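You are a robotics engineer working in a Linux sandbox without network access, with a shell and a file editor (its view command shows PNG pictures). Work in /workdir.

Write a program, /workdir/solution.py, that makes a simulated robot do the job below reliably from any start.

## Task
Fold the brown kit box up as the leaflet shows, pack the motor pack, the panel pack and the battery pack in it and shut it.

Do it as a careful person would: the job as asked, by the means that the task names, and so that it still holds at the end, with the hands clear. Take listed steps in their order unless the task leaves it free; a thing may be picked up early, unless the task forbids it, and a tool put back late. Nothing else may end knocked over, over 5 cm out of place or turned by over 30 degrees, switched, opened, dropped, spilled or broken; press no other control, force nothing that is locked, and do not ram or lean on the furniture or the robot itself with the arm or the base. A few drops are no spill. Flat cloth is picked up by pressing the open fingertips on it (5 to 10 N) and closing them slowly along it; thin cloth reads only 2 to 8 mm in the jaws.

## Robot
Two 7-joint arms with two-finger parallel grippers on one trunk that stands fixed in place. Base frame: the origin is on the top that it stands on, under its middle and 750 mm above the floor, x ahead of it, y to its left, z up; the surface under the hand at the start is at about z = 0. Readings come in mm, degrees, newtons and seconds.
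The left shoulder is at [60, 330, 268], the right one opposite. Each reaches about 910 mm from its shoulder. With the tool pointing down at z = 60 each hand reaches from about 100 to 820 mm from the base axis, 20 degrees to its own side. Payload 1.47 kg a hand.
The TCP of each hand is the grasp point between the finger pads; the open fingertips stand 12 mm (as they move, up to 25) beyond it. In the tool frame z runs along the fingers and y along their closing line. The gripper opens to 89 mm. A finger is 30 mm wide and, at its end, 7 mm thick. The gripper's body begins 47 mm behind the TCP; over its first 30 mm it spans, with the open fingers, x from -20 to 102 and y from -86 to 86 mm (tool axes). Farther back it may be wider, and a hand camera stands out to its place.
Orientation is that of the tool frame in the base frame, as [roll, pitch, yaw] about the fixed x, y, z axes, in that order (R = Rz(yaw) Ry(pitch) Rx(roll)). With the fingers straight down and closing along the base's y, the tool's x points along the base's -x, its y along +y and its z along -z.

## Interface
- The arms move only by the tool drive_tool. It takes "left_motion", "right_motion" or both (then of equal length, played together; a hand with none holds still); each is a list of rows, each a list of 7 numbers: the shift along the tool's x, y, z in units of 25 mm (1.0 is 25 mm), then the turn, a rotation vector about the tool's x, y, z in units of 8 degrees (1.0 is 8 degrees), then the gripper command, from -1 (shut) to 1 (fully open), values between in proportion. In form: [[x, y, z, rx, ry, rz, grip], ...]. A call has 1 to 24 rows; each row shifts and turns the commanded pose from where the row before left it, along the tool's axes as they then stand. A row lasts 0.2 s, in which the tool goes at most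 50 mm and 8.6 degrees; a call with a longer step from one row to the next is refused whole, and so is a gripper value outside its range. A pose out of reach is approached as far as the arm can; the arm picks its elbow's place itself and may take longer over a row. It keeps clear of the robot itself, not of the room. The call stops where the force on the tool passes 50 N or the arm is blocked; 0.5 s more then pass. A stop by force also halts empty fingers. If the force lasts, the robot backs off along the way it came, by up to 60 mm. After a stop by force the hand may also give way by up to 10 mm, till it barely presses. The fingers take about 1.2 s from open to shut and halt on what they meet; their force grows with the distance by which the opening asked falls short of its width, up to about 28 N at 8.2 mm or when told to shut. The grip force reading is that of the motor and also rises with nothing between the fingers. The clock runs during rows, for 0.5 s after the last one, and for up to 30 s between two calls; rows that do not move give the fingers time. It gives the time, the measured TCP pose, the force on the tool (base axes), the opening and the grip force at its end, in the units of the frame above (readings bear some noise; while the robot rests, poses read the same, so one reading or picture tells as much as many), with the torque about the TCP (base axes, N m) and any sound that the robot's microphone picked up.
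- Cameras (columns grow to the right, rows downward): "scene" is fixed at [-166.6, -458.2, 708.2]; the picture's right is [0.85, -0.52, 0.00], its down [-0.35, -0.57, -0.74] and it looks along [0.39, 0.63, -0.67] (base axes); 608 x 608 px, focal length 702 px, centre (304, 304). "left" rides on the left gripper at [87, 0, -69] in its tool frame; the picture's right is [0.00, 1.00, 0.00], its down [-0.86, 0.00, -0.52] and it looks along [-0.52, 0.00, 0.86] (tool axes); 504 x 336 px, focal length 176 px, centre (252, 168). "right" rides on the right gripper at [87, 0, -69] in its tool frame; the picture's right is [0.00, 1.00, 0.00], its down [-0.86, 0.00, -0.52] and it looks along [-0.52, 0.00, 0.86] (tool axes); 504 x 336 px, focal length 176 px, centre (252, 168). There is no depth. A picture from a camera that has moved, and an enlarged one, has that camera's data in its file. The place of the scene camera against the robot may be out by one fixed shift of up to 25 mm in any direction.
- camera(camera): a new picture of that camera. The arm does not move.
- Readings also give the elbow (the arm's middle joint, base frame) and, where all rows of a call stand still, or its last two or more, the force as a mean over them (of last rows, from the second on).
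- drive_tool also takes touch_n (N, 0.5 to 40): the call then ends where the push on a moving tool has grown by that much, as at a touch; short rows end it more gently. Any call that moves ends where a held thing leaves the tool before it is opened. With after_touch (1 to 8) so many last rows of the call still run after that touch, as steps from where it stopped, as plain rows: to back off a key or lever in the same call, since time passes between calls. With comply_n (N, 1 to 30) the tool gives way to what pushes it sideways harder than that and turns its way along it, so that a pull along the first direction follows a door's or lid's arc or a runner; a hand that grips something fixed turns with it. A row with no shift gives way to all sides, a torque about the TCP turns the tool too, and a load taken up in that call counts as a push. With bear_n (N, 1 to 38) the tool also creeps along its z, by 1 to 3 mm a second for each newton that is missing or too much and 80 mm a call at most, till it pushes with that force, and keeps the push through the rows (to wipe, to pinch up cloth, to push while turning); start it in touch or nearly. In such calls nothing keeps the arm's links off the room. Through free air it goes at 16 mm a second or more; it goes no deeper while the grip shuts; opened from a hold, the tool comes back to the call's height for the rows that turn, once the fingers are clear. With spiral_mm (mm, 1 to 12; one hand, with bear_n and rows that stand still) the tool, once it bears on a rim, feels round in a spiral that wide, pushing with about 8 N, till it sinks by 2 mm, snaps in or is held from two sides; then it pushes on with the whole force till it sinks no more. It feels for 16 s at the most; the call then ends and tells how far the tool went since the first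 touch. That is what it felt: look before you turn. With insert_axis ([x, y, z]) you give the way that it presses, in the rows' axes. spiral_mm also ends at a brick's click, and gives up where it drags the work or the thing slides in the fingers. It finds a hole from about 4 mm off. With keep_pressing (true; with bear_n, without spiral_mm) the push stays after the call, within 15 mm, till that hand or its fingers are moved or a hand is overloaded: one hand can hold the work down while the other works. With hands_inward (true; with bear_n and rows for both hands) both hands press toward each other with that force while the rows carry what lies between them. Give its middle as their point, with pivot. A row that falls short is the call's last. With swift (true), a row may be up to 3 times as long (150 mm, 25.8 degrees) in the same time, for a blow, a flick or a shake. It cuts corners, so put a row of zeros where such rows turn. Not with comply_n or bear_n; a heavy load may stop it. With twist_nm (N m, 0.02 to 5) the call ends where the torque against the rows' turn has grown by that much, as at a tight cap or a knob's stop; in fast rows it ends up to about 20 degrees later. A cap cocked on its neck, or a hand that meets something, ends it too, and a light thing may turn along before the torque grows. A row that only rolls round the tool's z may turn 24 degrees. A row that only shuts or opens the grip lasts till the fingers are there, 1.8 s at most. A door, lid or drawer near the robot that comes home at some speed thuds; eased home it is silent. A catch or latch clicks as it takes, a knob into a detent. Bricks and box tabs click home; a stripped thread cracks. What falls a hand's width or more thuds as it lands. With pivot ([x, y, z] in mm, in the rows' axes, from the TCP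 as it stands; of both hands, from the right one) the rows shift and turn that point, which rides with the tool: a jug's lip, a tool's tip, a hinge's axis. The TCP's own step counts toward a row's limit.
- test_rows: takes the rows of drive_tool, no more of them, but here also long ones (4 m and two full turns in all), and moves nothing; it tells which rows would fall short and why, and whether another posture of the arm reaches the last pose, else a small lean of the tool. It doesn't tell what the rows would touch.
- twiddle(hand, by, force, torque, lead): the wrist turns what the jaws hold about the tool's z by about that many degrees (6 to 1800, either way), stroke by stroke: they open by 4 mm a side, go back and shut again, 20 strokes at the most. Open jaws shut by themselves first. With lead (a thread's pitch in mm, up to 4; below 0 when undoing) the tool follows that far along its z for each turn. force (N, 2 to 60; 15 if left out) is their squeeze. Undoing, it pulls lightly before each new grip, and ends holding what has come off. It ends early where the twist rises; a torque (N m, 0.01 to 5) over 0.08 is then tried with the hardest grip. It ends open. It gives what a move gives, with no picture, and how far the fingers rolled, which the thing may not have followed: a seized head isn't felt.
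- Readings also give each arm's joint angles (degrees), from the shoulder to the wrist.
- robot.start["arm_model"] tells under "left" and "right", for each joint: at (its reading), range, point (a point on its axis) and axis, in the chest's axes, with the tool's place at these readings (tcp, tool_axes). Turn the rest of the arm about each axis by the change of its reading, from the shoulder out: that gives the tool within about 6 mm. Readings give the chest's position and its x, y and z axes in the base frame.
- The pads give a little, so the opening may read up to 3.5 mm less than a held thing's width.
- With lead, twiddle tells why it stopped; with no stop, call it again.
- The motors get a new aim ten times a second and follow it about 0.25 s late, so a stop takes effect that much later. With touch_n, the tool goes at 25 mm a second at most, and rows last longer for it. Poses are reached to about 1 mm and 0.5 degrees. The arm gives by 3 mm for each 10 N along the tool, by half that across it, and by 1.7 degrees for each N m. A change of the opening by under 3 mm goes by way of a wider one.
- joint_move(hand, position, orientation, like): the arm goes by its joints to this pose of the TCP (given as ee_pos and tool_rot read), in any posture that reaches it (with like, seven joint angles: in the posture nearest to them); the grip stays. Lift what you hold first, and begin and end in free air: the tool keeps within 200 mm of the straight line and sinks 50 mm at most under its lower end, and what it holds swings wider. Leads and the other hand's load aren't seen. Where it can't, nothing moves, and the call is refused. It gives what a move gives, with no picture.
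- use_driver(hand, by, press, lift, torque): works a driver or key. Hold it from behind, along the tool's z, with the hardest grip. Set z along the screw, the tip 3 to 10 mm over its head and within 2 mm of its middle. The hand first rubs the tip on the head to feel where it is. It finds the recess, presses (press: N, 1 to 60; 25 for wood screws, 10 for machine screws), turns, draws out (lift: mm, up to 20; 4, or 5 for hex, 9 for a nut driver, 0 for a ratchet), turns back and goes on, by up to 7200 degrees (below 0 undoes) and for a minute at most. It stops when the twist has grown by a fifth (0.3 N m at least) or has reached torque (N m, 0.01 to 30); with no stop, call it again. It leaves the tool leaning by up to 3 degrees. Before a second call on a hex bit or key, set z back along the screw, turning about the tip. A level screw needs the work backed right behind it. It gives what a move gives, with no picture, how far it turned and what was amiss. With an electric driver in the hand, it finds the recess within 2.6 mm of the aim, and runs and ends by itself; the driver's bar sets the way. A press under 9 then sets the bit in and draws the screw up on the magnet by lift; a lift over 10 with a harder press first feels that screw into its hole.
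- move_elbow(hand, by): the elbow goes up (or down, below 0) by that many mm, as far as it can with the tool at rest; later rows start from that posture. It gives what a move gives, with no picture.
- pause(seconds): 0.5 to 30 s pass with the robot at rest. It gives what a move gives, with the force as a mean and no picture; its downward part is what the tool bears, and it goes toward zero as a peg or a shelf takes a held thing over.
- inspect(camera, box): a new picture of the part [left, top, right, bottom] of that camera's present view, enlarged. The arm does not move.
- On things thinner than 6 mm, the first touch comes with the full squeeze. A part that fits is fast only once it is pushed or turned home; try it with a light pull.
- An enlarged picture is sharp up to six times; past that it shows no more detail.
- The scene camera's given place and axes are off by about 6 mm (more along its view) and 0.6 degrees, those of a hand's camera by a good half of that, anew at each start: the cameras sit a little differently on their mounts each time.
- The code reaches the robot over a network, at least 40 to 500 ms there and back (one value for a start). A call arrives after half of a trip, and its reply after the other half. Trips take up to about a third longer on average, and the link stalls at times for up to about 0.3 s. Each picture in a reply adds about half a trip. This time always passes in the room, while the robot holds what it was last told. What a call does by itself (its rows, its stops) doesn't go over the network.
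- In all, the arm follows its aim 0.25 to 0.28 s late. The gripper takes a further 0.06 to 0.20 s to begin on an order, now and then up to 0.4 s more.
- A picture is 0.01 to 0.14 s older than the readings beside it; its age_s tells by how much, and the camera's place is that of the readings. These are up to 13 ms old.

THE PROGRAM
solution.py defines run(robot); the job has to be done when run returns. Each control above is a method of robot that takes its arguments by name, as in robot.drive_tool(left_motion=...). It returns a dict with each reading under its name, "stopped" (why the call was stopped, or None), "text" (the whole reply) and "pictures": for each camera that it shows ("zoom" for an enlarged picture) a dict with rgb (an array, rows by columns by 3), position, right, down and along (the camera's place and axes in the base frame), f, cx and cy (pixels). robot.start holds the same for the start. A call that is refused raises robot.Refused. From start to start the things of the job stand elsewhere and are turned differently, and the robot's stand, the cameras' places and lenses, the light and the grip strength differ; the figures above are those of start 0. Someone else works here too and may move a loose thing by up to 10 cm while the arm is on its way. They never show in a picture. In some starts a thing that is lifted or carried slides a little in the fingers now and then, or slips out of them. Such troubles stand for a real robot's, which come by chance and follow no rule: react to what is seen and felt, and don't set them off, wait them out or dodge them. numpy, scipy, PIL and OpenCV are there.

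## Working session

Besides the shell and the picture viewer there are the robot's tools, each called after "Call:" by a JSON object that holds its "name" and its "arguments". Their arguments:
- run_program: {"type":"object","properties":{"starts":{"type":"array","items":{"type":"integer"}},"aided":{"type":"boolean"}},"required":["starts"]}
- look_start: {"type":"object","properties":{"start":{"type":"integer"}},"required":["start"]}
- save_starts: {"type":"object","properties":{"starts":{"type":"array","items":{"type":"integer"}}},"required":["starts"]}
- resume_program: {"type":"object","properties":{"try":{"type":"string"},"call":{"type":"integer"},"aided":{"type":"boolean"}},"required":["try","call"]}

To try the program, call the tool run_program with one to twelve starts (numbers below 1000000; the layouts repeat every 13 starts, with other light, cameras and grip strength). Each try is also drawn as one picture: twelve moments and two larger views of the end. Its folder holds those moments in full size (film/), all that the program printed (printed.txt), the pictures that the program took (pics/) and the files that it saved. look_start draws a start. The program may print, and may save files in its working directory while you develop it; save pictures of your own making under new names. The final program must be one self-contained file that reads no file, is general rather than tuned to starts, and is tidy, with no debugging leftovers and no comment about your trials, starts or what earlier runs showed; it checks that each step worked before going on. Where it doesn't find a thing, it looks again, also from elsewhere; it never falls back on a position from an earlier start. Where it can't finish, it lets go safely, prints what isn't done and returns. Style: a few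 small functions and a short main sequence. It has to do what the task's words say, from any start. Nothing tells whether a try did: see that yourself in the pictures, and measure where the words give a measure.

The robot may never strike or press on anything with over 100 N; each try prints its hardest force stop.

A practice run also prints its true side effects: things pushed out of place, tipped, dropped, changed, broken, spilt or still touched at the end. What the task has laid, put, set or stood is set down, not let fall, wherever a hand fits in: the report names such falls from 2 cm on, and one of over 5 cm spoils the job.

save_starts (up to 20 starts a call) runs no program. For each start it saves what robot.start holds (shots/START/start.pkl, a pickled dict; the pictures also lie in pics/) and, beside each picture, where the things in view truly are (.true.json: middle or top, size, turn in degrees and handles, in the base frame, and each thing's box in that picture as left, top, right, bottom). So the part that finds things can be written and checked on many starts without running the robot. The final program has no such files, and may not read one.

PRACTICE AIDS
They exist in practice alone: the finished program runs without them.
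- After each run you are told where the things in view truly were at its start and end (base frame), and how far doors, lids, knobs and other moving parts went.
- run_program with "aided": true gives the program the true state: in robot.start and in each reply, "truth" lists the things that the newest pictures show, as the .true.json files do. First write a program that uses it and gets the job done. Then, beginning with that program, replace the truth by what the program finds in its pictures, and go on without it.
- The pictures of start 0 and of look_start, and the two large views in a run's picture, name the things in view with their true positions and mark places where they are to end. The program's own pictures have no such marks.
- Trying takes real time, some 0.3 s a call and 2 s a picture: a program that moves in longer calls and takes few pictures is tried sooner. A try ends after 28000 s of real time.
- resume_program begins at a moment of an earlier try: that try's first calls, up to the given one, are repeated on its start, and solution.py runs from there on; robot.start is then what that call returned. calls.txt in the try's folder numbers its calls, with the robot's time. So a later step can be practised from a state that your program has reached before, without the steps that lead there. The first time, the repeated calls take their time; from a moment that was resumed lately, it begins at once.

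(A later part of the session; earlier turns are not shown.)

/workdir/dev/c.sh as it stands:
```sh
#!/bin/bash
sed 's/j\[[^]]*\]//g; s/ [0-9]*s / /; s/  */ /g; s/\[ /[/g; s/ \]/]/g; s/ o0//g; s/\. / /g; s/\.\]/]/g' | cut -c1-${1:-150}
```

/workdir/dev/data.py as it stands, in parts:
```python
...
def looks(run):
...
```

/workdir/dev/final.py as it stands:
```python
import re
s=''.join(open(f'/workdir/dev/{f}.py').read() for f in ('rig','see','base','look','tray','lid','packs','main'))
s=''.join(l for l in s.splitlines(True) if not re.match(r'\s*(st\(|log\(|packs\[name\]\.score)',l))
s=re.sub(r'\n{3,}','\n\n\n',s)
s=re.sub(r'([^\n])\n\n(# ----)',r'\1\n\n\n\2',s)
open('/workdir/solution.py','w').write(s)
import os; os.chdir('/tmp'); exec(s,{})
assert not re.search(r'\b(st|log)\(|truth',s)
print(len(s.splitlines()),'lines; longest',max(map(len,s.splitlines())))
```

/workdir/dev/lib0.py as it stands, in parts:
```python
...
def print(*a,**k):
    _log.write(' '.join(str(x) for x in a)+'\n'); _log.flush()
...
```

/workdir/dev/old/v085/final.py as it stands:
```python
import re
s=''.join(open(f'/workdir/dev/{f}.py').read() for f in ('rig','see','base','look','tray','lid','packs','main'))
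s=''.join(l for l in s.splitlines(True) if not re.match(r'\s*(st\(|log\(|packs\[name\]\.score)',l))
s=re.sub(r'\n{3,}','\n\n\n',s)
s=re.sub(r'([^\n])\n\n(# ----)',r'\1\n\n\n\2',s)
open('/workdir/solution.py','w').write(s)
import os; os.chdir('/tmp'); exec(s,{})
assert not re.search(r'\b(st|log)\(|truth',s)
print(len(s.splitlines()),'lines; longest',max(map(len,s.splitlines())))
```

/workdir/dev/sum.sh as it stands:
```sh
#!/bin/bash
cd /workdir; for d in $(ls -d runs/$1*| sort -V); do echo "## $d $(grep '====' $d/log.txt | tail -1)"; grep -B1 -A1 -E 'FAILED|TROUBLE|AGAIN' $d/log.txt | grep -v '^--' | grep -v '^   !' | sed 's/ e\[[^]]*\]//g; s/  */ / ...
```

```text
truly, at the start (base frame, mm): brown kit box middle [174.0, 145.0, 2.0], turned -12.0 degrees; motor pack middle [197.0, -169.0, 22.0], turned -63.0 degrees; brown kit box inside top [174.0, 147.0, 3.0], turned -12.0 degrees; panel pack middle [270.0, -140.0, 17.0], turned -72.0 degrees; battery pack middle [342.0, -111.0, 18.0], turned -60.0 degrees; box leaflet middle [473.0, 211.0, 133.0], turned -81.0 degrees; brown kit box right back ear middle [312.0, 213.0, 2.0], turned to 0.0 degrees (shut 90.0, open 0.0); brown kit box right side middle [292.0, 120.0, 2.0], turned to 0.0 degrees (shut 90.0, open 0.0); brown kit box right lid wing middle [321.0, 307.0, 2.0], turned to 0.0 degrees (shut 90.0, open 0.0); brown kit box right front ear middle [272.0, 25.0, 2.0], turned to -0.0 degrees (shut 90.0, open 0.0); pack board middle [270.0, -140.0, 4.0], turned -68.0 degrees; brown kit box back wall middle [194.0, 239.0, 2.0], turned to -0.0 degrees (shut 90.0, open 0.0); brown kit box lid middle [213.0, 327.0, 2.0], turned to 0.0 degrees (shut 90.0, open 0.0); brown kit box front wall middle [154.0, 52.0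, 2.0], turned to -0.0 degrees (shut 90.0, open 0.0); brown kit box wall top middle [148.0, 25.0, 2.0], turned to -0.0 degrees (shut 90.0, open 0.0); brown kit box lid flap middle [231.0, 411.0, 2.0], turned to 0.0 degrees (shut 90.0, open 0.0)
truly, at the end (base frame, mm): brown kit box middle [189.0, 58.0, 2.0], turned -3.0 degrees; brown kit box inside top [189.0, 60.0, 3.0], turned -3.0 degrees; brown kit box lid middle [190.0, 65.0, 49.0], turned to 92.7 degrees (shut 90.0, open 0.0); brown kit box wall top middle [185.0, -10.0, 50.0], turned to 88.8 degrees (shut 90.0, open 0.0); brown kit box lid flap middle [186.0, -2.0, 29.0], turned to 87.0 degrees (shut 90.0, open 0.0); brown kit box back wall middle [194.0, 131.0, 26.0], turned to 87.6 degrees (shut 90.0, open 0.0); brown kit box inner wall middle [185.0, -7.0, 26.0], turned to 90.3 degrees (shut 90.0, open 0.0); brown kit box left lid wing middle [98.0, 68.0, 31.0], turned to 92.1 degrees (shut 90.0, open 0.0); brown kit box front wall middle [185.0, -14.0, 26.0], turned to 89.4 degrees (shut 90.0, open 0.0); brown kit box right lid wing middle [279.0, 57.0, 31.0], turned to 97.2 degrees (shut 90.0, open 0.0); brown kit box left side middle [93.0, 64.0, 26.0], turned to 89.2 degrees (shut 90.0, open 0.0); brown kit box right side middle [286.0, 52.0, 26.0], turned to 90.1 degrees (shut 90.0, open 0.0); pack board middle [270.0, -140.0, 4.0], turned -68.0 degrees; box leaflet middle [473.0, 211.0, 133.0], turned -81.0 degrees
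truly, parts that move: brown kit box right back ear turns from 90 (shut) to 0 (open) degrees: 0 at the start, -24.9 to 172 on the way, 91.6 at the end; brown kit box right side turns from 90 (shut) to 0 (open) degrees: 0 at the start, 0 to 146.4 on the way, 90.1 at the end; brown kit box right lid wing turns from 90 (shut) to 0 (open) degrees: 0 at the start, 0 to 172 on the way, 97.2 at the end; brown kit box right front ear turns from 90 (shut) to 0 (open) degrees: -0 at the start, -25 to 145.6 on the way, 89.6 at the end; brown kit box back wall turns from 90 (shut) to 0 (open) degrees: -0 at the start, -0.8 to 90.6 on the way, 87.6 at the end; brown kit box lid turns from 90 (shut) to 0 (open) degrees: 0 at the start, -0.4 to 92.7 on the way, 92.7 at the end; brown kit box front wall turns from 90 (shut) to 0 (open) degrees: -0 at the start, -0.3 to 90.7 on the way, 89.4 at the end; brown kit box wall top turns from 90 (shut) to 0 (open) degrees: -0 at the start, -1.1 to 95.8 on the way, 88.8 at the end
3
transfer: stopped in row 1 (right hand): the held thing left the tool; the commanded pose is now the measured one

start 160: the program ran to its end; ended at 1210 s after 622 calls; force stops 0; side effects: none; picture: runs/089_start160/film.png
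truly, at the start (base frame, mm): brown kit box middle [152.0, -148.0, 2.0], turned -22.0 degrees; motor pack middle [215.0, -491.0, 22.0], turned 106.0 degrees; brown kit box inside top [153.0, -146.0, 3.0], turned -22.0 degrees; panel pack middle [138.0, -506.0, 17.0], turned 97.0 degrees; battery pack middle [62.0, -521.0, 18.0], turned 109.0 degrees; box leaflet middle [482.0, -148.0, 133.0], turned -84.0 degrees; yellow t-shirt middle [101.0, -923.0, 36.0]; brown kit box right lid wing middle [325.0, -13.0, 2.0], turned to 0.0 degrees (shut 90.0, open 0.0); brown kit box right back ear middle [300.0, -104.0, 2.0], turned to 0.0 degrees (shut 90.0, open 0.0); pack board middle [138.0, -506.0, 4.0], turned 101.0 degrees; blue tray middle [195.0, -935.0, 20.0], turned -90.0 degrees; brown kit box right side middle [264.0, -193.0, 2.0], turned to 0.0 degrees (shut 90.0, open 0.0); brown kit box lid middle [222.0, 25.0, 2.0], turned to 0.0 degrees (shut 90.0, open 0.0); brown kit box back wall middle [188.0, -59.0, 2.0], turned to -0.0 degrees (shut 90.0, open 0.0); brown kit box lid flap middle [254.0, 105.0, 2.0], turned to 0.0 degrees (shut 90.0, open 0.0); brown kit box right front ear middle [228.0, -283.0, 2.0], turned to -0.0 degrees (shut 90.0, open 0.0)
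truly, at the end (base frame, mm): brown kit box inside top [191.0, 59.0, 3.0], turned -4.0 degrees; brown kit box lid middle [191.0, 64.0, 48.0], turned to 94.2 degrees (shut 90.0, open 0.0); brown kit box wall top middle [187.0, -11.0, 50.0], turned to 88.7 degrees (shut 90.0, open 0.0); brown kit box back wall middle [196.0, 130.0, 26.0], turned to 87.5 degrees (shut 90.0, open 0.0); brown kit box inner wall middle [187.0, -7.0, 26.0], turned to 90.5 degrees (shut 90.0, open 0.0); brown kit box left lid wing middle [100.0, 68.0, 29.0], turned to 91.8 degrees (shut 90.0, open 0.0); brown kit box front wall middle [186.0, -15.0, 26.0], turned to 89.4 degrees (shut 90.0, open 0.0); brown kit box right lid wing middle [282.0, 56.0, 29.0], turned to 94.1 degrees (shut 90.0, open 0.0); brown kit box left back ear middle [126.0, 130.0, 26.0], turned to 89.5 degrees (shut 90.0, open 0.0); brown kit box left side middle [94.0, 63.0, 26.0], turned to 89.5 degrees (shut 90.0, open 0.0); brown kit box right side middle [287.0, 51.0, 26.0], turned to 90.0 degrees (shut 90.0, open 0.0); box leaflet middle [482.0, -148.0, 133.0], turned -84.0 degrees
truly, parts that move: brown kit box right lid wing turns from 90 (shut) to 0 (open) degrees: 0 at the start, 0 to 172 on the way, 94.1 at the end; brown kit box right back ear turns from 90 (shut) to 0 (open) degrees: 0 at the start, -23.1 to 172 on the way, 89.4 at the end; brown kit box right side turns from 90 (shut) to 0 (open) degrees: 0 at the start, 0 to 145.7 on the way, 90 at the end; brown kit box lid turns from 90 (shut) to 0 (open) degrees: 0 at the start, -1.6 to 94.2 on the way, 94.2 at the end; brown kit box back wall turns from 90 (shut) to 0 (open) degrees: -0 at the start, -1.1 to 90.7 on the way, 87.5 at the end; brown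 kit box lid flap turns from 90 (shut) to 0 (open) degrees: 0 at the start, 0 to 107.7 on the way, 85.5 at the end; brown kit box right front ear turns from 90 (shut) to 0 (open) degrees: -0 at the start, -23.1 to 146.8 on the way, 89.6 at the end; brown kit box wall top turns from 90 (shut) to 0 (open) degrees: -0 at the start, -0 to 96.2 on the way, 88.7 at the end
4

start 161: the program ran to its end; ended at 989 s after 603 calls; force stops 0; side effects: none; picture: runs/089_start161/film.png
truly, at the start (base frame, mm): brown kit box middle [175.0, 171.0, 2.0], turned -4.0 degrees; motor pack middle [196.0, -201.0, 22.0], turned 89.0 degrees; brown kit box inside top [175.0, 172.0, 3.0], turned -4.0 degrees; panel pack middle [118.0, -193.0, 17.0], turned 80.0 degrees; battery pack middle [40.0, -186.0, 18.0], turned 92.0 degrees; box leaflet middle [442.0, 124.0, 133.0], turned -88.0 degrees; brown kit box right side middle [295.0, 162.0, 2.0], turned to 0.0 degrees (shut 90.0, open 0.0); brown kit box right back ear middle [302.0, 257.0, 2.0], turned to 0.0 degrees (shut 90.0, open 0.0); brown kit box right front ear middle [288.0, 64.0, 2.0], turned to -0.0 degrees (shut 90.0, open 0.0); brown kit box right lid wing middle [299.0, 351.0, 2.0], turned to 0.0 degrees (shut 90.0, open 0.0); brown kit box back wall middle [182.0, 266.0, 2.0], turned to -0.0 degrees (shut 90.0, open 0.0); brown kit box front wall middle [168.0, 75.0, 2.0], turned to -0.0 degrees (shut 90.0, open 0.0); pack board middle [118.0, -193.0, 4.0], turned 84.0 degrees; brown kit box lid middle [189.0, 356.0, 2.0], turned to 0.0 degrees (shut 90.0, open 0.0); brown kit box wall top middle [166.0, 48.0, 2.0], turned to -0.0 degrees (shut 90.0, open 0.0); brown kit box inner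 wall middle [164.0, 21.0, 2.0], turned to 0.0 degrees (shut 90.0, open 0.0)
truly, at the end (base frame, mm): brown kit box middle [185.0, 51.0, 2.0], turned -3.0 degrees; brown kit box lid middle [185.0, 58.0, 51.0], turned to 91.5 degrees (shut 90.0, open 0.0); brown kit box wall top middle [181.0, -17.0, 50.0], turned to 88.9 degrees (shut 90.0, open 0.0); brown kit box lid flap middle [182.0, -9.0, 32.0], turned to 88.0 degrees (shut 90.0, open 0.0); brown kit box back wall middle [188.0, 124.0, 26.0], turned to 87.5 degrees (shut 90.0, open 0.0); brown kit box right lid wing middle [276.0, 51.0, 33.0], turned to 93.2 degrees (shut 90.0, open 0.0); brown kit box left lid wing middle [93.0, 59.0, 33.0], turned to 90.8 degrees (shut 90.0, open 0.0); brown kit box inner wall middle [182.0, -13.0, 26.0], turned to 90.2 degrees (shut 90.0, open 0.0); brown kit box front wall middle [181.0, -20.0, 26.0], turned to 89.4 degrees (shut 90.0, open 0.0); brown kit box right side middle [281.0, 47.0, 26.0], turned to 90.1 degrees (shut 90.0, open 0.0); brown kit box left side middle [88.0, 56.0, 26.0], turned to 89.2 degrees (shut 90.0, open 0.0); box leaflet middle [442.0, 124.0, 133.0], turned -88.0 degrees; pack board middle [118.0, -193.0, 4.0], turned 84.0 degrees
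truly, parts that move: brown kit box right side turns from 90 (shut) to 0 (open) degrees: 0 at the start, 0 to 146.1 on the way, 90.1 at the end; brown kit box right back ear turns from 90 (shut) to 0 (open) degrees: 0 at the start, -24.1 to 172 on the way, 91.5 at the end; brown kit box right front ear turns from 90 (shut) to 0 (open) degrees: -0 at the start, -24.2 to 145.7 on the way, 89.6 at the end; brown kit box right lid wing turns from 90 (shut) to 0 (open) degrees: 0 at the start, 0 to 172 on the way, 93.2 at the end; brown kit box back wall turns from 90 (shut) to 0 (open) degrees: -0 at the start, -0.3 to 90.6 on the way, 87.5 at the end; brown kit box front wall turns from 90 (shut) to 0 (open) degrees: -0 at the start, -0.2 to 90.6 on the way, 89.4 at the end; brown kit box lid turns from 90 (shut) to 0 (open) degrees: 0 at the start, -0.6 to 91.5 on the way, 91.5 at the end; brown kit box wall top turns from 90 (shut) to 0 (open) degrees: -0 at the start, -0.8 to 96.4 on the way, 88.9 at the end
5
transfer: the jaws missed the pack

start 162: the program ran to its end; ended at 1301 s after 688 calls; force stops 0; side effects: none; picture: runs/089_start162/film.png
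truly, at the start (base frame, mm): brown kit box middle [120.0, 182.0, 2.0], turned 175.0 degrees; motor pack middle [173.0, 520.0, 22.0], turned 51.0 degrees; brown kit box inside top [120.0, 181.0, 3.0], turned 175.0 degrees; panel pack middle [117.0, 574.0, 17.0], turned 42.0 degrees; battery pack middle [62.0, 629.0, 18.0], turned 54.0 degrees; pack board middle [117.0, 574.0, 4.0], turned 46.0 degrees; brown kit box left back ear middle [233.0, 78.0, 2.0], turned to 0.0 degrees (shut 90.0, open 0.0); yellow t-shirt middle [149.0, 973.0, 36.0]; brown kit box left side middle [241.0, 172.0, 2.0], turned to 0.0 degrees (shut 90.0, open 0.0); blue tray middle [55.0, 985.0, 20.0], turned 90.0 degrees; brown kit box left lid wing middle [215.0, -15.0, 2.0], turned to 0.0 degrees (shut 90.0, open 0.0); brown kit box left front ear middle [248.0, 270.0, 2.0], turned to -0.0 degrees (shut 90.0, open 0.0); brown kit box back wall middle [112.0, 87.0, 2.0], turned to -0.0 degrees (shut 90.0, open 0.0); brown kit box lid middle [105.0, -3.0, 2.0], turned to 0.0 degrees (shut 90.0, open 0.0)
truly, at the end (base frame, mm): brown kit box middle [187.0, -54.0, 2.0], turned -175.0 degrees; brown kit box lid middle [188.0, -61.0, 52.0], turned to 90.4 degrees (shut 90.0, open 0.0); brown kit box wall top middle [181.0, 15.0, 50.0], turned to 88.0 degrees (shut 90.0, open 0.0); brown kit box lid flap middle [182.0, 6.0, 35.0], turned to 88.9 degrees (shut 90.0, open 0.0); brown kit box back wall middle [194.0, -126.0, 26.0], turned to 87.5 degrees (shut 90.0, open 0.0); brown kit box left lid wing middle [278.0, -49.0, 34.0], turned to 94.9 degrees (shut 90.0, open 0.0); brown kit box inner wall middle [181.0, 11.0, 26.0], turned to 91.1 degrees (shut 90.0, open 0.0); brown kit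 box front wall middle [181.0, 18.0, 26.0], turned to 89.4 degrees (shut 90.0, open 0.0); brown kit box right side middle [91.0, -62.0, 26.0], turned to 89.1 degrees (shut 90.0, open 0.0); brown kit box left side middle [283.0, -45.0, 26.0], turned to 89.9 degrees (shut 90.0, open 0.0)
truly, parts that move: brown kit box left back ear turns from 90 (shut) to 0 (open) degrees: 0 at the start, -20.8 to 172 on the way, 92 at the end; brown kit box left side turns from 90 (shut) to 0 (open) degrees: 0 at the start, 0 to 144.8 on the way, 89.9 at the end; brown kit box left lid wing turns from 90 (shut) to 0 (open) degrees: 0 at the start, 0 to 172 on the way, 94.9 at the end; brown kit box left front ear turns from 90 (shut) to 0 (open) degrees: -0 at the start, -20.8 to 148.9 on the way, 89.6 at the end; brown kit box back wall turns from 90 (shut) to 0 (open) degrees: -0 at the start, -0.7 to 90.6 on the way, 87.5 at the end; brown kit box lid turns from 90 (shut) to 0 (open) degrees: 0 at the start, -1 to 90.4 on the way, 90.4 at the end; brown kit box inner wall turns from 90 (shut) to 0 (open) degrees: 0 at the start, 0 to 109.1 on the way, 91.1 at the end; brown kit box wall top turns from 90 (shut) to 0 (open) degrees: -0 at the start, -1.7 to 92.7 on the way, 88 at the end
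6
transfer: the jaws missed the pack

start 164: the program ran to its end; ended at 1079 s after 642 calls; force stops 0; side effects: none; picture: runs/089_start164/film.png
truly, at the start (base frame, mm): brown kit box middle [151.0, -144.0, 2.0], turned -176.0 degrees; motor pack middle [200.0, 269.0, 22.0], turned -178.0 degrees; brown kit box inside top [151.0, -146.0, 3.0], turned -176.0 degrees; panel pack middle [195.0, 191.0, 17.0], turned 173.0 degrees; battery pack middle [191.0, 114.0, 18.0], turned -175.0 degrees; brown kit box left side middle [271.0, -137.0, 2.0], turned to 0.0 degrees (shut 90.0, open 0.0); brown kit box left front ear middle [265.0, -40.0, 2.0], turned to -0.0 degrees (shut 90.0, open 0.0); brown kit box left back ear middle [277.0, -232.0, 2.0], turned to 0.0 degrees (shut 90.0, open 0.0); pack board middle [195.0, 191.0, 4.0], turned 177.0 degrees; brown kit box left lid wing middle [273.0, -326.0, 2.0], turned to 0.0 degrees (shut 90.0, open 0.0); brown kit box front wall middle [145.0, -49.0, 2.0], turned to -0.0 degrees (shut 90.0, open 0.0); brown kit box wall top middle [143.0, -21.0, 2.0], turned to -0.0 degrees (shut 90.0, open 0.0); brown kit box back wall middle [157.0, -240.0, 2.0], turned to -0.0 degrees (shut 90.0, open 0.0); brown kit box inner wall middle [142.0, 5.0, 2.0], turned to 0.0 degrees (shut 90.0, open 0.0)
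truly, at the end (base frame, mm): brown kit box lid middle [186.0, -63.0, 49.0], turned to 93.0 degrees (shut 90.0, open 0.0); brown kit box wall top middle [182.0, 13.0, 50.0], turned to 89.3 degrees (shut 90.0, open 0.0); brown kit box lid flap middle [182.0, 4.0, 29.0], turned to 86.6 degrees (shut 90.0, open 0.0); brown kit box back wall middle [190.0, -128.0, 26.0], turned to 87.4 degrees (shut 90.0, open 0.0); brown kit box inner wall middle [182.0, 9.0, 26.0], turned to 89.8 degrees (shut 90.0, open 0.0); brown kit box left lid wing middle [278.0, -55.0, 31.0], turned to 90.2 degrees (shut 90.0, open 0.0); brown kit box front wall middle [181.0, 16.0, 26.0], turned to 89.4 degrees (shut 90.0, open 0.0); brown kit box left side middle [282.0, -50.0, 26.0], turned to 90.2 degrees (shut 90.0, open 0.0); brown kit box right side middle [89.0, -62.0, 26.0], turned to 89.3 degrees (shut 90.0, open 0.0); pack board middle [195.0, 191.0, 4.0], turned 177.0 degrees; box leaflet middle [-204.0, -48.0, 133.0], turned 102.0 degrees
truly, parts that move: brown kit box left side turns from 90 (shut) to 0 (open) degrees: 0 at the start, 0 to 145.8 on the way, 90.2 at the end; brown kit box left front ear turns from 90 (shut) to 0 (open) degrees: -0 at the start, -23.4 to 146.6 on the way, 89.6 at the end; brown kit box left back ear turns from 90 (shut) to 0 (open) degrees: 0 at the start, -23.4 to 172 on the way, 89.4 at the end; brown kit box left lid wing turns from 90 (shut) to 0 (open) degrees: 0 at the start, 0 to 172 on the way, 90.2 at the end; brown kit box front wall turns from 90 (shut) to 0 (open) degrees: -0 at the start, -0.2 to 90.6 on the way, 89.4 at the end; brown kit box wall top turns from 90 (shut) to 0 (open) degrees: -0 at the start, -0 to 96.6 on the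 way, 89.3 at the end; brown kit box back wall turns from 90 (shut) to 0 (open) degrees: -0 at the start, -0.1 to 90.6 on the way, 87.4 at the end; brown kit box inner wall turns from 90 (shut) to 0 (open) degrees: 0 at the start, 0 to 109.1 on the way, 89.8 at the end
8
roll_wall: the box is not where it was

start 165: the program ran to its end; ended at 1049 s after 593 calls; force stops 0; side effects: none; picture: runs/089_start165/film.png
truly, at the start (base frame, mm): brown kit box middle [195.0, -161.0, 2.0], turned 161.0 degrees; brown kit box inside top [195.0, -163.0, 3.0], turned 161.0 degrees; battery pack middle [55.0, 197.0, 18.0], turned 97.0 degrees; brown kit box left front ear middle [341.0, -107.0, 2.0], turned to -0.0 degrees (shut 90.0, open 0.0); brown kit box left side middle [310.0, -200.0, 2.0], turned to 0.0 degrees (shut 90.0, open 0.0); brown kit box left back ear middle [279.0, -290.0, 2.0], turned to 0.0 degrees (shut 90.0, open 0.0); brown kit box front wall middle [226.0, -70.0, 2.0], turned to -0.0 degrees (shut 90.0, open 0.0); brown kit box wall top middle [234.0, -44.0, 2.0], turned to -0.0 degrees (shut 90.0, open 0.0); brown kit box inner wall middle [243.0, -19.0, 2.0], turned to 0.0 degrees (shut 90.0, open 0.0); pack board middle [133.0, 195.0, 4.0], turned 89.0 degrees; brown kit box back wall middle [165.0, -252.0, 2.0], turned to -0.0 degrees (shut 90.0, open 0.0); brown kit box left lid wing middle [240.0, -376.0, 2.0], turned to 0.0 degrees (shut 90.0, open 0.0); brown kit box right front ear middle [112.0, -31.0, 2.0], turned to -0.0 degrees (shut 90.0, open 0.0); brown kit box right side middle [81.0, -123.0, 2.0], turned to 0.0 degrees (shut 90.0, open 0.0)
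truly, at the end (base frame, mm): brown kit box lid middle [188.0, -65.0, 50.0], turned to 92.3 degrees (shut 90.0, open 0.0); brown kit box wall top middle [184.0, 11.0, 50.0], turned to 89.1 degrees (shut 90.0, open 0.0); brown kit box lid flap middle [185.0, 3.0, 31.0], turned to 87.2 degrees (shut 90.0, open 0.0); brown kit box back wall middle [192.0, -130.0, 26.0], turned to 87.3 degrees (shut 90.0, open 0.0); brown kit box inner wall middle [185.0, 7.0, 26.0], turned to 90.1 degrees (shut 90.0, open 0.0); brown kit box left lid wing middle [279.0, -57.0, 32.0], turned to 92.9 degrees (shut 90.0, open 0.0); brown kit box front wall middle [184.0, 14.0, 26.0], turned to 89.4 degrees (shut 90.0, open 0.0); brown kit box right side middle [91.0, -63.0, 26.0], turned to 89.2 degrees (shut 90.0, open 0.0); brown kit box left side middle [284.0, -52.0, 26.0], turned to 89.9 degrees (shut 90.0, open 0.0); pack board middle [133.0, 195.0, 4.0], turned 89.0 degrees; box leaflet middle [-167.0, -68.0, 133.0], turned 92.0 degrees
truly, parts that move: brown kit box left front ear turns from 90 (shut) to 0 (open) degrees: -0 at the start, -19 to 144.2 on the way, 89.6 at the end; brown kit box left side turns from 90 (shut) to 0 (open) degrees: 0 at the start, 0 to 144 on the way, 89.9 at the end; brown kit box left back ear turns from 90 (shut) to 0 (open) degrees: 0 at the start, -19 to 172 on the way, 89.4 at the end; brown kit box front wall turns from 90 (shut) to 0 (open) degrees: -0 at the start, -0.2 to 90.6 on the way, 89.4 at the end; brown kit box wall top turns from 90 (shut) to 0 (open) degrees: -0 at the start, -0 to 96.6 on the way, 89.1 at the end; brown kit box inner wall turns from 90 (shut) to 0 (open) degrees: 0 at the start, 0 to 109 on the way, 90.1 at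 the end; brown kit box back wall turns from 90 (shut) to 0 (open) degrees: -0 at the start, -0.2 to 90.7 on the way, 87.3 at the end; brown kit box left lid wing turns from 90 (shut) to 0 (open) degrees: 0 at the start, 0 to 172 on the way, 92.9 at the end
9

start 166: the program ran to its end; ended at 1332 s after 831 calls; force stops 0; side effects: none; picture: runs/089_start166/film.png
truly, at the start (base frame, mm): brown kit box middle [73.0, -180.0, 2.0], turned -172.0 degrees; motor pack middle [155.0, 72.0, 22.0], turned -1.0 degrees; brown kit box inside top [73.0, -182.0, 3.0], turned -172.0 degrees; panel pack middle [163.0, 150.0, 17.0], turned -10.0 degrees; battery pack middle [171.0, 228.0, 18.0], turned 2.0 degrees; brown kit box left back ear middle [206.0, -257.0, 2.0], turned to 0.0 degrees (shut 90.0, open 0.0); brown kit box left lid wing middle [209.0, -352.0, 2.0], turned to 0.0 degrees (shut 90.0, open 0.0); brown kit box left side middle [192.0, -163.0, 2.0], turned to 0.0 degrees (shut 90.0, open 0.0); pack board middle [163.0, 150.0, 4.0], turned -6.0 degrees; brown kit box back wall middle [87.0, -275.0, 2.0], turned to -0.0 degrees (shut 90.0, open 0.0); brown kit box lid middle [100.0, -365.0, 2.0], turned to 0.0 degrees (shut 90.0, open 0.0); brown kit box lid flap middle [112.0, -450.0, 2.0], turned to 0.0 degrees (shut 90.0, open 0.0)
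truly, at the end (base frame, mm): brown kit box lid middle [189.0, -65.0, 50.0], turned to 92.2 degrees (shut 90.0, open 0.0); brown kit box wall top middle [181.0, 10.0, 50.0], turned to 87.3 degrees (shut 90.0, open 0.0); brown kit box back wall middle [195.0, -130.0, 26.0], turned to 87.5 degrees (shut 90.0, open 0.0); brown kit box inner wall middle [181.0, 6.0, 26.0], turned to 91.8 degrees (shut 90.0, open 0.0); brown kit box front wall middle [181.0, 13.0, 26.0], turned to 89.4 degrees (shut 90.0, open 0.0); brown kit box left lid wing middle [280.0, -52.0, 32.0], turned to 90.0 degrees (shut 90.0, open 0.0); brown kit box right side middle [92.0, -68.0, 26.0], turned to 89.2 degrees (shut 90.0, open 0.0); brown kit box left side middle [284.0, -48.0, 26.0], turned to 90.2 degrees (shut 90.0, open 0.0); pack board middle [161.0, 155.0, 4.0], turned -7.0 degrees; box leaflet middle [-237.0, -133.0, 133.0], turned 108.0 degrees
truly, parts that move: brown kit box left back ear turns from 90 (shut) to 0 (open) degrees: 0 at the start, -21.5 to 172 on the way, 90 at the end; brown kit box left lid wing turns from 90 (shut) to 0 (open) degrees: 0 at the start, 0 to 172 on the way, 90 at the end; brown kit box left side turns from 90 (shut) to 0 (open) degrees: 0 at the start, 0 to 145 on the way, 90.2 at the end; brown kit box back wall turns from 90 (shut) to 0 (open) degrees: -0 at the start, -2.6 to 90.5 on the way, 87.5 at the end; brown kit box lid turns from 90 (shut) to 0 (open) degrees: 0 at the start, -0.2 to 92.2 on the way, 92.2 at the end; brown kit box lid flap turns from 90 (shut) to 0 (open) degrees: 0 at the start, 0 to 116.5 on the way, 87.4 at the end; brown kit box left front ear turns from 90 (shut) to 0 (open) degrees: -0 at the start, -21.5 to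 145.3 on the way, 89.6 at the end; brown kit box front wall turns from 90 (shut) to 0 (open) degrees: -0 at the start, -0.2 to 90.6 on the way, 89.4 at the end
10
near_wing: the edge slipped off the pad
far_wing: the edge slipped off the pad
far_wing: the edge slipped off the pad

start 167: the program ran to its end; ended at 942 s after 584 calls; force stops 0; side effects: none; picture: runs/089_start167/film.png
truly, at the start (base frame, mm): brown kit box middle [158.0, 107.0, 2.0], turned 7.0 degrees; motor pack middle [90.0, -182.0, 22.0], turned -78.0 degrees; brown kit box inside top [157.0, 109.0, 3.0], turned 7.0 degrees; panel pack middle [167.0, -173.0, 17.0], turned -87.0 degrees; battery pack middle [245.0, -163.0, 18.0], turned -75.0 degrees; box leaflet middle [440.0, 1.0, 133.0], turned -84.0 degrees; brown kit box right front ear middle [290.0, 26.0, 2.0], turned to -0.0 degrees (shut 90.0, open 0.0); brown kit box right side middle [277.0, 123.0, 2.0], turned to 0.0 degrees (shut 90.0, open 0.0); brown kit box right back ear middle [265.0, 217.0, 2.0], turned to 0.0 degrees (shut 90.0, open 0.0); pack board middle [167.0, -173.0, 4.0], turned -83.0 degrees; brown kit box right lid wing middle [242.0, 309.0, 2.0], turned to 0.0 degrees (shut 90.0, open 0.0); brown kit box front wall middle [170.0, 12.0, 2.0], turned to -0.0 degrees (shut 90.0, open 0.0); brown kit box wall top middle [173.0, -15.0, 2.0], turned to -0.0 degrees (shut 90.0, open 0.0); brown kit box inner wall middle [177.0, -41.0, 2.0], turned to 0.0 degrees (shut 90.0, open 0.0)
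truly, at the end (base frame, mm): brown kit box middle [187.0, 56.0, 2.0], turned -3.0 degrees; brown kit box lid middle [187.0, 63.0, 51.0], turned to 91.5 degrees (shut 90.0, open 0.0); brown kit box wall top middle [183.0, -13.0, 50.0], turned to 88.3 degrees (shut 90.0, open 0.0); brown kit box lid flap middle [183.0, -4.0, 32.0], turned to 87.9 degrees (shut 90.0, open 0.0); brown kit box back wall middle [190.0, 128.0, 26.0], turned to 87.4 degrees (shut 90.0, open 0.0); brown kit box left lid wing middle [95.0, 64.0, 33.0], turned to 91.1 degrees (shut 90.0, open 0.0); brown kit box inner wall middle [183.0, -9.0, 26.0], turned to 90.8 degrees (shut 90.0, open 0.0); brown kit box right lid wing middle [278.0, 55.0, 33.0], turned to 92.8 degrees (shut 90.0, open 0.0); brown kit box front wall middle [183.0, -16.0, 26.0], turned to 89.4 degrees (shut 90.0, open 0.0); brown kit box left side middle [90.0, 61.0, 26.0], turned to 89.2 degrees (shut 90.0, open 0.0); brown kit box right side middle [283.0, 51.0, 26.0], turned to 90.2 degrees (shut 90.0, open 0.0); box leaflet middle [440.0, 1.0, 133.0], turned -84.0 degrees; pack board middle [167.0, -173.0, 4.0], turned -83.0 degrees
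truly, parts that move: brown kit box right front ear turns from 90 (shut) to 0 (open) degrees: -0 at the start, -22.5 to 146.3 on the way, 89.6 at the end; brown kit box right side turns from 90 (shut) to 0 (open) degrees: 0 at the start, 0 to 145.5 on the way, 90.2 at the end; brown kit box right back ear turns from 90 (shut) to 0 (open) degrees: 0 at the start, -22.5 to 172 on the way, 90.5 at the end; brown kit box right lid wing turns from 90 (shut) to 0 (open) degrees: 0 at the start, 0 to 172 on the way, 92.8 at the end; brown kit box front wall turns from 90 (shut) to 0 (open) degrees: -0 at the start, -0.2 to 90.6 on the way, 89.4 at the end; brown kit box wall top turns from 90 (shut) to 0 (open) degrees: -0 at the start, -0.2 to 96.2 on the way, 88.3 at the end; brown kit box inner wall turns from 90 (shut) to 0 (open) degrees: 0 at the start, 0 to 108.9 on the way, 90.8 at the end; brown kit box lid turns from 90 (shut) to 0 (open) degrees: 0 at the start, -0.3 to 91.5 on the way, 91.5 at the end
11

start 168: the program ran to its end; ended at 1082 s after 662 calls; force stops 0; side effects: none; picture: runs/089_start168/film.png
truly, at the start (base frame, mm): brown kit box middle [99.0, -163.0, 2.0], turned 20.0 degrees; motor pack middle [378.0, -578.0, 22.0], turned 66.0 degrees; brown kit box inside top [99.0, -161.0, 3.0], turned 20.0 degrees; panel pack middle [310.0, -540.0, 17.0], turned 57.0 degrees; battery pack middle [242.0, -502.0, 18.0], turned 69.0 degrees; box leaflet middle [438.0, -115.0, 133.0], turned -75.0 degrees; brown kit box right side middle [212.0, -121.0, 2.0], turned to 0.0 degrees (shut 90.0, open 0.0); brown kit box right back ear middle [179.0, -32.0, 2.0], turned to 0.0 degrees (shut 90.0, open 0.0); brown kit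 box right front ear middle [246.0, -213.0, 2.0], turned to -0.0 degrees (shut 90.0, open 0.0); brown kit box right lid wing middle [137.0, 53.0, 2.0], turned to 0.0 degrees (shut 90.0, open 0.0); brown kit box back wall middle [66.0, -73.0, 2.0], turned to -0.0 degrees (shut 90.0, open 0.0); brown kit box front wall middle [132.0, -253.0, 2.0], turned to -0.0 degrees (shut 90.0, open 0.0); yellow t-shirt middle [101.0, -1023.0, 36.0]; brown kit box wall top middle [142.0, -278.0, 2.0], turned to -0.0 degrees (shut 90.0, open 0.0); brown kit box inner wall middle [151.0, -304.0, 2.0], turned to -0.0 degrees (shut 90.0, open 0.0); brown kit box lid middle [35.0, 12.0, 2.0], turned to -0.0 degrees (shut 90.0, open 0.0)
truly, at the end (base frame, mm): brown kit box inside top [186.0, 58.0, 3.0], turned -5.0 degrees; brown kit box lid middle [187.0, 63.0, 49.0], turned to 92.8 degrees (shut 90.0, open 0.0); brown kit box wall top middle [180.0, -12.0, 50.0], turned to 87.5 degrees (shut 90.0, open 0.0); brown kit box back wall middle [192.0, 129.0, 26.0], turned to 87.5 degrees (shut 90.0, open 0.0); brown kit box inner wall middle [181.0, -8.0, 26.0], turned to 91.7 degrees (shut 90.0, open 0.0); brown kit box left lid wing middle [95.0, 68.0, 31.0], turned to 90.7 degrees (shut 90.0, open 0.0); brown kit box front wall middle [180.0, -15.0, 26.0], turned to 89.4 degrees (shut 90.0, open 0.0); brown kit box right lid wing middle [277.0, 53.0, 31.0], turned to 93.2 degrees (shut 90.0, open 0.0); brown kit box left side middle [90.0, 64.0, 26.0], turned to 89.4 degrees (shut 90.0, open 0.0); brown kit box right side middle [282.0, 48.0, 26.0], turned to 90.3 degrees (shut 90.0, open 0.0); box leaflet middle [449.0, -120.0, 133.0], turned -77.0 degrees
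truly, parts that move: brown kit box right side turns from 90 (shut) to 0 (open) degrees: 0 at the start, 0 to 144 on the way, 90.3 at the end; brown kit box right back ear turns from 90 (shut) to 0 (open) degrees: 0 at the start, -18.9 to 172 on the way, 90.8 at the end; brown kit box right front ear turns from 90 (shut) to 0 (open) degrees: -0 at the start, -18.9 to 143 on the way, 89.6 at the end; brown kit box right lid wing turns from 90 (shut) to 0 (open) degrees: 0 at the start, 0 to 172 on the way, 93.2 at the end; brown kit box back wall turns from 90 (shut) to 0 (open) degrees: -0 at the start, -0.2 to 90.6 on the way, 87.5 at the end; brown kit box front wall turns from 90 (shut) to 0 (open) degrees: -0 at the start, -0.2 to 90.7 on the way, 89.4 at the end; brown kit box wall top turns from 90 (shut) to 0 (open) degrees: -0 at the start, -0 to 92.7 on the way, 87.5 at the end; brown kit box inner wall turns from 90 (shut) to 0 (open) degrees: -0 at the start, -0 to 105.7 on the way, 91.7 at the end
12
near_wing: the edge slipped off the pad
```

```bash
cd /workdir; python3 dev/final.py; dev/sum.sh 089 200 8 | cut -c1-200 | grep -v '^state'; python3 - <<'EOF'
import json
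last=None
for l in open('/workdir/runs/089_start168/looks.jsonl'):
    d=json.loads(l); T=d['truth']
    s=tuple(round(v) for v in T['box leaflet']['centre'][:2])
    if s!=last: print(round(d['time']),d['by'][:4],s,[round(v) for v in T['brown kit box']['centre']],T['brown kit box']['yaw'])
    last=s
EOF
grep -E '====|^carried|^dragged' runs/089_start168/log.txt | cut -c1-60 | head -16
```

```text
1363 lines; longest 152
## runs/089_start156 ==== shut_lid done, calls 593
## runs/089_start157 ==== shut_lid done, calls 596
## runs/089_start158 ==== shut_lid done, calls 680
gripped 1014s F[ -80.6 -634.3 60.4] F[0 1 1] o0 j[-20 -67 -76 166 -70 71 20] box[-1 1 2] -1
TROUBLE transfer the jaws missed the pack
at 1014s N[ 96.1 277.2 342.1] F[0 0 0] o89 j[ 54 -60 -28 135 -24 101 35] F[ -80.6 -634.3 60.4] F[0 1 1] o0 j[-20 -67 -76 166 -70 71 20] box[-1 1 2] -1
## runs/089_start159 ==== shut_lid done, calls 630
TROUBLE transfer stopped in row 1 (right hand): the held thing left the tool; the commanded pose is now the measured one
at 1020s N[ 90.7 276.5 342.9] F[0 0 0] o89 j[ 62 -64 -30 134 -27 104 40] F[ 163.4 -162.8 104.6] F[0 0 0] o0 j[111 -33 -74 147 -42 51 -51] box[ 1 -1 2] 1
## runs/089_start160 ==== shut_lid done, calls 622
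## runs/089_start161 ==== shut_lid done, calls 603
gripped 859s F[ -59.2 -244. 52. ] F[0 1 0] o0 j[ 85 -25 -16 172 -11 55 2] box[0 0 2] 0
TROUBLE transfer the jaws missed the pack
at 859s N[ 93.4 278.7 341.8] F[0 0 0] o89 j[ 54 -60 -28 135 -24 101 34] F[ -59.2 -244. 52. ] F[0 1 0] o0 j[ 85 -25 -16 172 -11 55 2] box[0 0 2] 0
## runs/089_start162 ==== shut_lid done, calls 688
gripped 1066s F[ -21.4 -633.6 51. ] F[-1 1 -1] o0 j[-21 -40 -68 168 -56 46 10] box[-3 0 2] -0
TROUBLE transfer the jaws missed the pack
at 1066s N[ 85.2 279.9 342.9] F[-1 0 0] o88 j[ 62 -64 -30 134 -27 104 40] F[ -21.4 -633.6 51. ] F[-1 1 -1] o0 j[-21 -40 -68 168 -56 46 10] box[-3 0 2] -0
## runs/089_start164 ==== shut_lid done, calls 642
 see look True err[2.2 1.9] 0.6 moved [ 7.4 17.2] wt=26/41 iw=74/55
TROUBLE roll_wall the box is not where it was
at 388s N[ 56.5 -57.8 150.8] F[-1 -1 0] o55 j[ 61 -28 -9 156 -6 51 62] F[-68.8 -61.8 68.3] F[ 3 0 13] o65 j[ 69 5 15 142 -24 32 9] fs=81 fw=83 iw=55 ns=84 box[ 5 15 2] 0
 see look_round True err[3.1 0.1] 0.4 moved [10.3 44.3] fw=45/51 wt=53/22 iw=92/26 fs=78/75 ns=73/76 ffe=90/76 nfe=89/76
AGAIN roll_wall
## runs/089_start165 ==== shut_lid done, calls 593
## runs/089_start166 ==== shut_lid done, calls 831
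first 745s F[-93.5 180.4 49.5] F[0 0 1] o45 box[-1 14 44] 0 t35
TROUBLE near_wing the edge slipped off the pad
at 745s N[ 64.6 184.2 28.2] F[ 5 1 22] o0 j[ 66 -16 -29 172 -7 27 44] F[-93.5 180.4 49.5] F[0 0 1] o45 j[ 79 15 8 137 -25 14 20] box[-1 14 44] 0 t35
 see look_round True err[ 0.6 -1.4] 0.5 moved [-0.7 -0.5] floor=6/0 bw=25/32 lid=4/3 flap=28/29 nwg=-0/0
AGAIN near_wing
first 918s N[ 98.9 189.4 45.3] F[ 0 -1 0] o45 box[-1 13 44] 0 t34
TROUBLE far_wing the edge slipped off the pad
## runs/089_start167 ==== shut_lid done, calls 584
## runs/089_start168 ==== shut_lid done, calls 662
first 689s F[-95.2 181.7 50.7] F[-1 0 0] o44 box[ 0 16 45] -0 t37
TROUBLE near_wing the edge slipped off the pad
at 689s N[ 61.9 184. 28.2] F[ 5 1 25] o0 j[ 64 -17 -26 173 -6 27 45] F[-95.2 181.7 50.7] F[-1 0 0] o44 j[ 96 15 -6 137 -13 13 12] box[ 0 16 45] -0 t37
 see look_round True err[ 0.2 -16. ] 0.1 BIGERR moved [0. 0.] floor=38/0 bw=-0/37 lid=0/-0 flap=30/30 nwg=0/0
AGAIN near_wing
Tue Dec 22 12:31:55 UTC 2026
9 ['find_blank', 'run', '<module>', '_run_code'] (438, -115) [99, -163, 2] 20.0
357 ['bring', 'achieve', 'run', '<module>'] (440, -115) [188, 147, 2] 7.0
397 ['achieve', 'run', '<module>', '_run_code'] (441, -114) [189, 145, 2] 6.0
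482 ['bring', 'achieve', 'run', '<module>'] (442, -116) [184, 57, 2] 0.0
894 ['bring', 'achieve', 'run', '<module>'] (449, -120) [185, 58, 2] -3.0
dragged 39s  F[113.5 204.1  29.8] e[-0.2  0.2  4.7] F[-3 -5 
dragged 59s  F[ 47.3 113.6  29.6] e[0.8 0.2 2.3] F[-2 -3 10]
dragged 76s  F[-6.5  1.6 29.8] e[0.2 0.5 2.7] F[-2 -4 11] o0
==== survey done, calls 83
==== far_side done, calls 115
carried 170s  F[98.8 -0.6 40.3] e[ 1.7 -1.3 -0.2] F[-1  1  6
==== near_side done, calls 157
==== near_ears done, calls 179
carried 289s  F[94.8  1.2 39.3] e[-1.5  1.2  0.9] F[1 0 3] o
==== far_ears done, calls 213
carried 352s  F[97.  -0.7 37.2] e[-0.6 -1.8  0.1] F[-1  1  4
==== front_wall done, calls 249
==== roll_wall done, calls 287
carried 472s  N[95.7 40.3 38.2] e[0. 0. 0.] F[-1  0 -1] o3 j
==== firm_ears done, calls 327
==== clear_the_way done, calls 330
```

```bash
cd /workdir; for s in 166 168; do echo "## $s"; sed -n '/==== back_wall/,/==== far_wing/p' runs/089_start$s/log.txt | grep -vE '^(bring|state|reset|  see|hold)' | dev/c.sh 110 | sed 's/ box.*//'; done
```

```text
## 166
==== back_wall done, calls 413
pinched N[94.7 35.5 39.5] e[0 0 0] F[-1 -1 0] o3
carried N[95.3 54.2 53.6] e[0 0 0] F[-1 -1 0] o3
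pinched N[98.2 40.4 42] e[0 0 0] F[0 -1 0] o3
carried N[99.6 59.5 51.6] e[0 0 0] F[1 0 1] o3
table F[-119.5 180.8 28.8] e[0 -1.1 2.4] F[1 -1 3] o45
swept F[-111.7 180 30.4] e[-7.2 -2 1.6] F[-6 0 -1] o46
lean F[-110.1 180.3 30.9] e[-13.3 -1.7 2.1] F[-14 1 0] o48
 high 4.3 off -0.1 more 14.8
first F[-93.5 180.4 49.5] e[0 0 0] F[0 0 1] o45
TROUBLE near_wing the edge slipped off the pad
at N[64.6 184.2 28.2] e[10.1 -5.9 7.6] F[5 1 22] F[-93.5 180.4 49.5] e[0 0 0] F[0 0 1] o45
AGAIN near_wing
pinched N[94.1 37.4 41.3] e[0 0 0] F[0 0 -1] o3
carried N[97.8 58.2 53.4] e[0 0 0] F[1 0 -1] o3
table F[-120.4 180.7 28] e[-0.8 -1.2 1.6] F[-3 -3 8] o46
swept F[-111.6 179.8 28.3] e[-7 -2.2 0.3] F[-11 1 3] o48
lean F[-110.6 179.9 28.1] e[-9.7 -2.1 0.1] F[-14 2 5] o48
 high 3.5 off -0.5 more 11.2
first F[-105.3 177.6 45.4] e[-9.1 -4.4 -2.8] F[-14 -2 2] o48 nwg=26
 off -0.9
released F[-117.5 178.7 27.9] e[0.2 -3.2 -0.1] F[-2 -2 9] o45 nwg=8
folded F[-63.7 178.5 34.8] e[-4.6 -3.2 4.3] F[-9 -4 15] o26 nwg=172
lean F[-63.7 178.5 34.8] e[-4.6 -3.2 4.3] F[-9 -4 15] o26
left F[-90.7 179 108.1] e[0 0 0] F[0 1 0] o40 nwg=92
==== near_wing done, calls 541
pinched N[96.9 37.6 43.5] e[0 0 0] F[0 0 0] o3
carried N[98.2 58.5 54] e[1.3 0 0] F[2 -1 4] o3
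table N[119.8 190.8 25.9] e[0 0 0] F[0 0 0] o45
swept N[111.3 189.6 24.8] e[6.7 -0.4 -1.1] F[12 2 -4] o48
lean N[110.9 189.8 24.7] e[7.5 -0.2 -1.2] F[14 1 -4] o49
 high 0.6 off -0.8 more 9.0
first N[98.9 189.4 45.3] e[0 0 0] F[0 -1 0] o45
TROUBLE far_wing the edge slipped off the pad
at N[98.9 189.4 45.3] e[0 0 0] F[0 -1 0] o45 F[-56.8 185.3 27.8] e[-5.1 5.8 12.1] F[-6 -2 22]
AGAIN far_wing
pinched N[97.2 34.3 41.6] e[0 0 0] F[0 0 0] o3
carried N[96.6 53.3 53.3] e[0 0 0] F[1 0 0] o3
table N[119.9 190.9 23.7] e[0.2 0.9 0.4] F[-1 1 6] o46
swept N[112.5 190.1 24.8] e[7.8 0.1 -0.1] F[11 2 -3] o47
lean N[112.1 190.2 24.7] e[9 0.2 -0.2] F[14 0 -4] o48
 high -0.4 off -1.9 more 10.5
first N[99.4 189.9 44.7] e[0 0 0] F[0 0 0] o45 fwg=3
TROUBLE far_wing the edge slipped off the pad
at N[99.4 189.9 44.7] e[0 0 0] F[0 0 0] o45 F[-55.7 187.5 27.8] e[-3.9 7.1 12.5] F[-5 -1 21]
AGAIN far_wing
pinched N[97.1 35.5 42.1] e[0 0 0] F[0 1 0] o2
carried N[95.5 55.9 53.7] e[-1.6 1.2 0.5] F[2 -3 -1] o3
table N[120.6 190.2 23.9] e[1 0.2 0.6] F[0 2 4] o46
swept N[109.1 190.4 25.6] e[4.5 0.4 0.7] F[7 3 1] o47
lean N[108.1 190.2 26.9] e[6.9 0.2 2] F[13 3 1] o48
 high -0.4 off 2.0 more 8.4
first N[100.6 190 48.6] e[4 -0 3.5] F[9 -1 2] o47 fwg=39
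 off 1.4
released N[112.5 189.7 26.5] e[0 0 0] F[-1 0 0] o45 fwg=16
folded N[58.5 188.8 33.5] e[3.9 -1.2 2.2] F[4 2 9] o24 fwg=172
lean N[58.5 188.8 33.5] e[3.9 -1.2 2.2] F[4 2 9] o24
left N[87.2 188.9 114.1] e[0 0 0] F[-1 0 0] o40 fwg=90
==== far_wing done, calls 689
## 168
==== back_wall done, calls 385
pinched N[97.1 31.9 35.8] e[0 0 0] F[0 0 0] o3
carried N[96.3 61.9 51.9] e[0 0 0] F[0 0 -1] o3
table F[-118.5 183.3 29] e[1.1 1.3 2.6] F[0 -1 2] o44
swept F[-110.2 182.7 30.1] e[-5.6 0.7 1.1] F[-7 0 -1] o46
lean F[-109.3 182.8 30.9] e[-9.3 0.8 1.9] F[-13 0 0] o47
 high 4.5 off 0.8 more 10.8
first F[-95.2 181.7 50.7] e[0 0 0] F[-1 0 0] o44
TROUBLE near_wing the edge slipped off the pad
at N[61.9 184 28.2] e[9.7 -3.8 9.7] F[5 1 25] F[-95.2 181.7 50.7] e[0 0 0] F[-1 0 0] o44
AGAIN near_wing
table F[-119.1 180.9 28.6] e[0.5 -1.1 2.2] F[0 -1 4] o45
swept F[-110.8 180.8 28.5] e[-6.2 -1.2 -0.1] F[-10 1 0] o46
lean F[-110.1 180.7 29] e[-9.7 -1.3 0.4] F[-14 1 -1] o48
 high 4.1 off -0.0 more 11.2
first F[-102.9 180.7 50.4] e[-7.1 -1.3 1.6] F[-12 -2 2] o47 nwg=34
 off 1.1
released F[-114.5 181 28.7] e[0 0 0] F[0 -1 1] o45 nwg=13
folded F[-60.6 182.2 36.5] e[-3.9 0.4 6] F[-5 -4 12] o24 nwg=172
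lean F[-60.6 182.2 36.5] e[-3.9 0.4 6] F[-5 -4 12] o24
left F[-88.9 180.7 112.8] e[0 0 0] F[0 -1 0] o40 nwg=91
==== near_wing done, calls 474
table N[121.1 188.7 24.7] e[1.4 -1.3 1.4] F[1 3 6] o46
swept N[109.6 188.2 26] e[4.9 -1.8 1.1] F[8 -1 0] o47
lean N[108.8 188.3 26.5] e[6.9 -1.7 1.6] F[14 3 -1] o48
 high -0.4 off 1.4 more 8.4
first N[102.4 188.4 46.8] e[5.1 -1.6 1.7] F[10 1 1] o47 fwg=34
 off 0.3
released N[115 190 25.9] e[0 0 0] F[0 -1 2] o45 fwg=11
folded N[58.8 189.3 33.3] e[2.5 -0.7 2] F[3 3 8] o24 fwg=172
lean N[58.8 189.3 33.2] e[2.5 -0.7 2.9] F[4 3 10] o24
left N[88.2 189.2 112.1] e[0 0 0] F[0 0 -1] o40 fwg=93
==== far_wing done, calls 506
```

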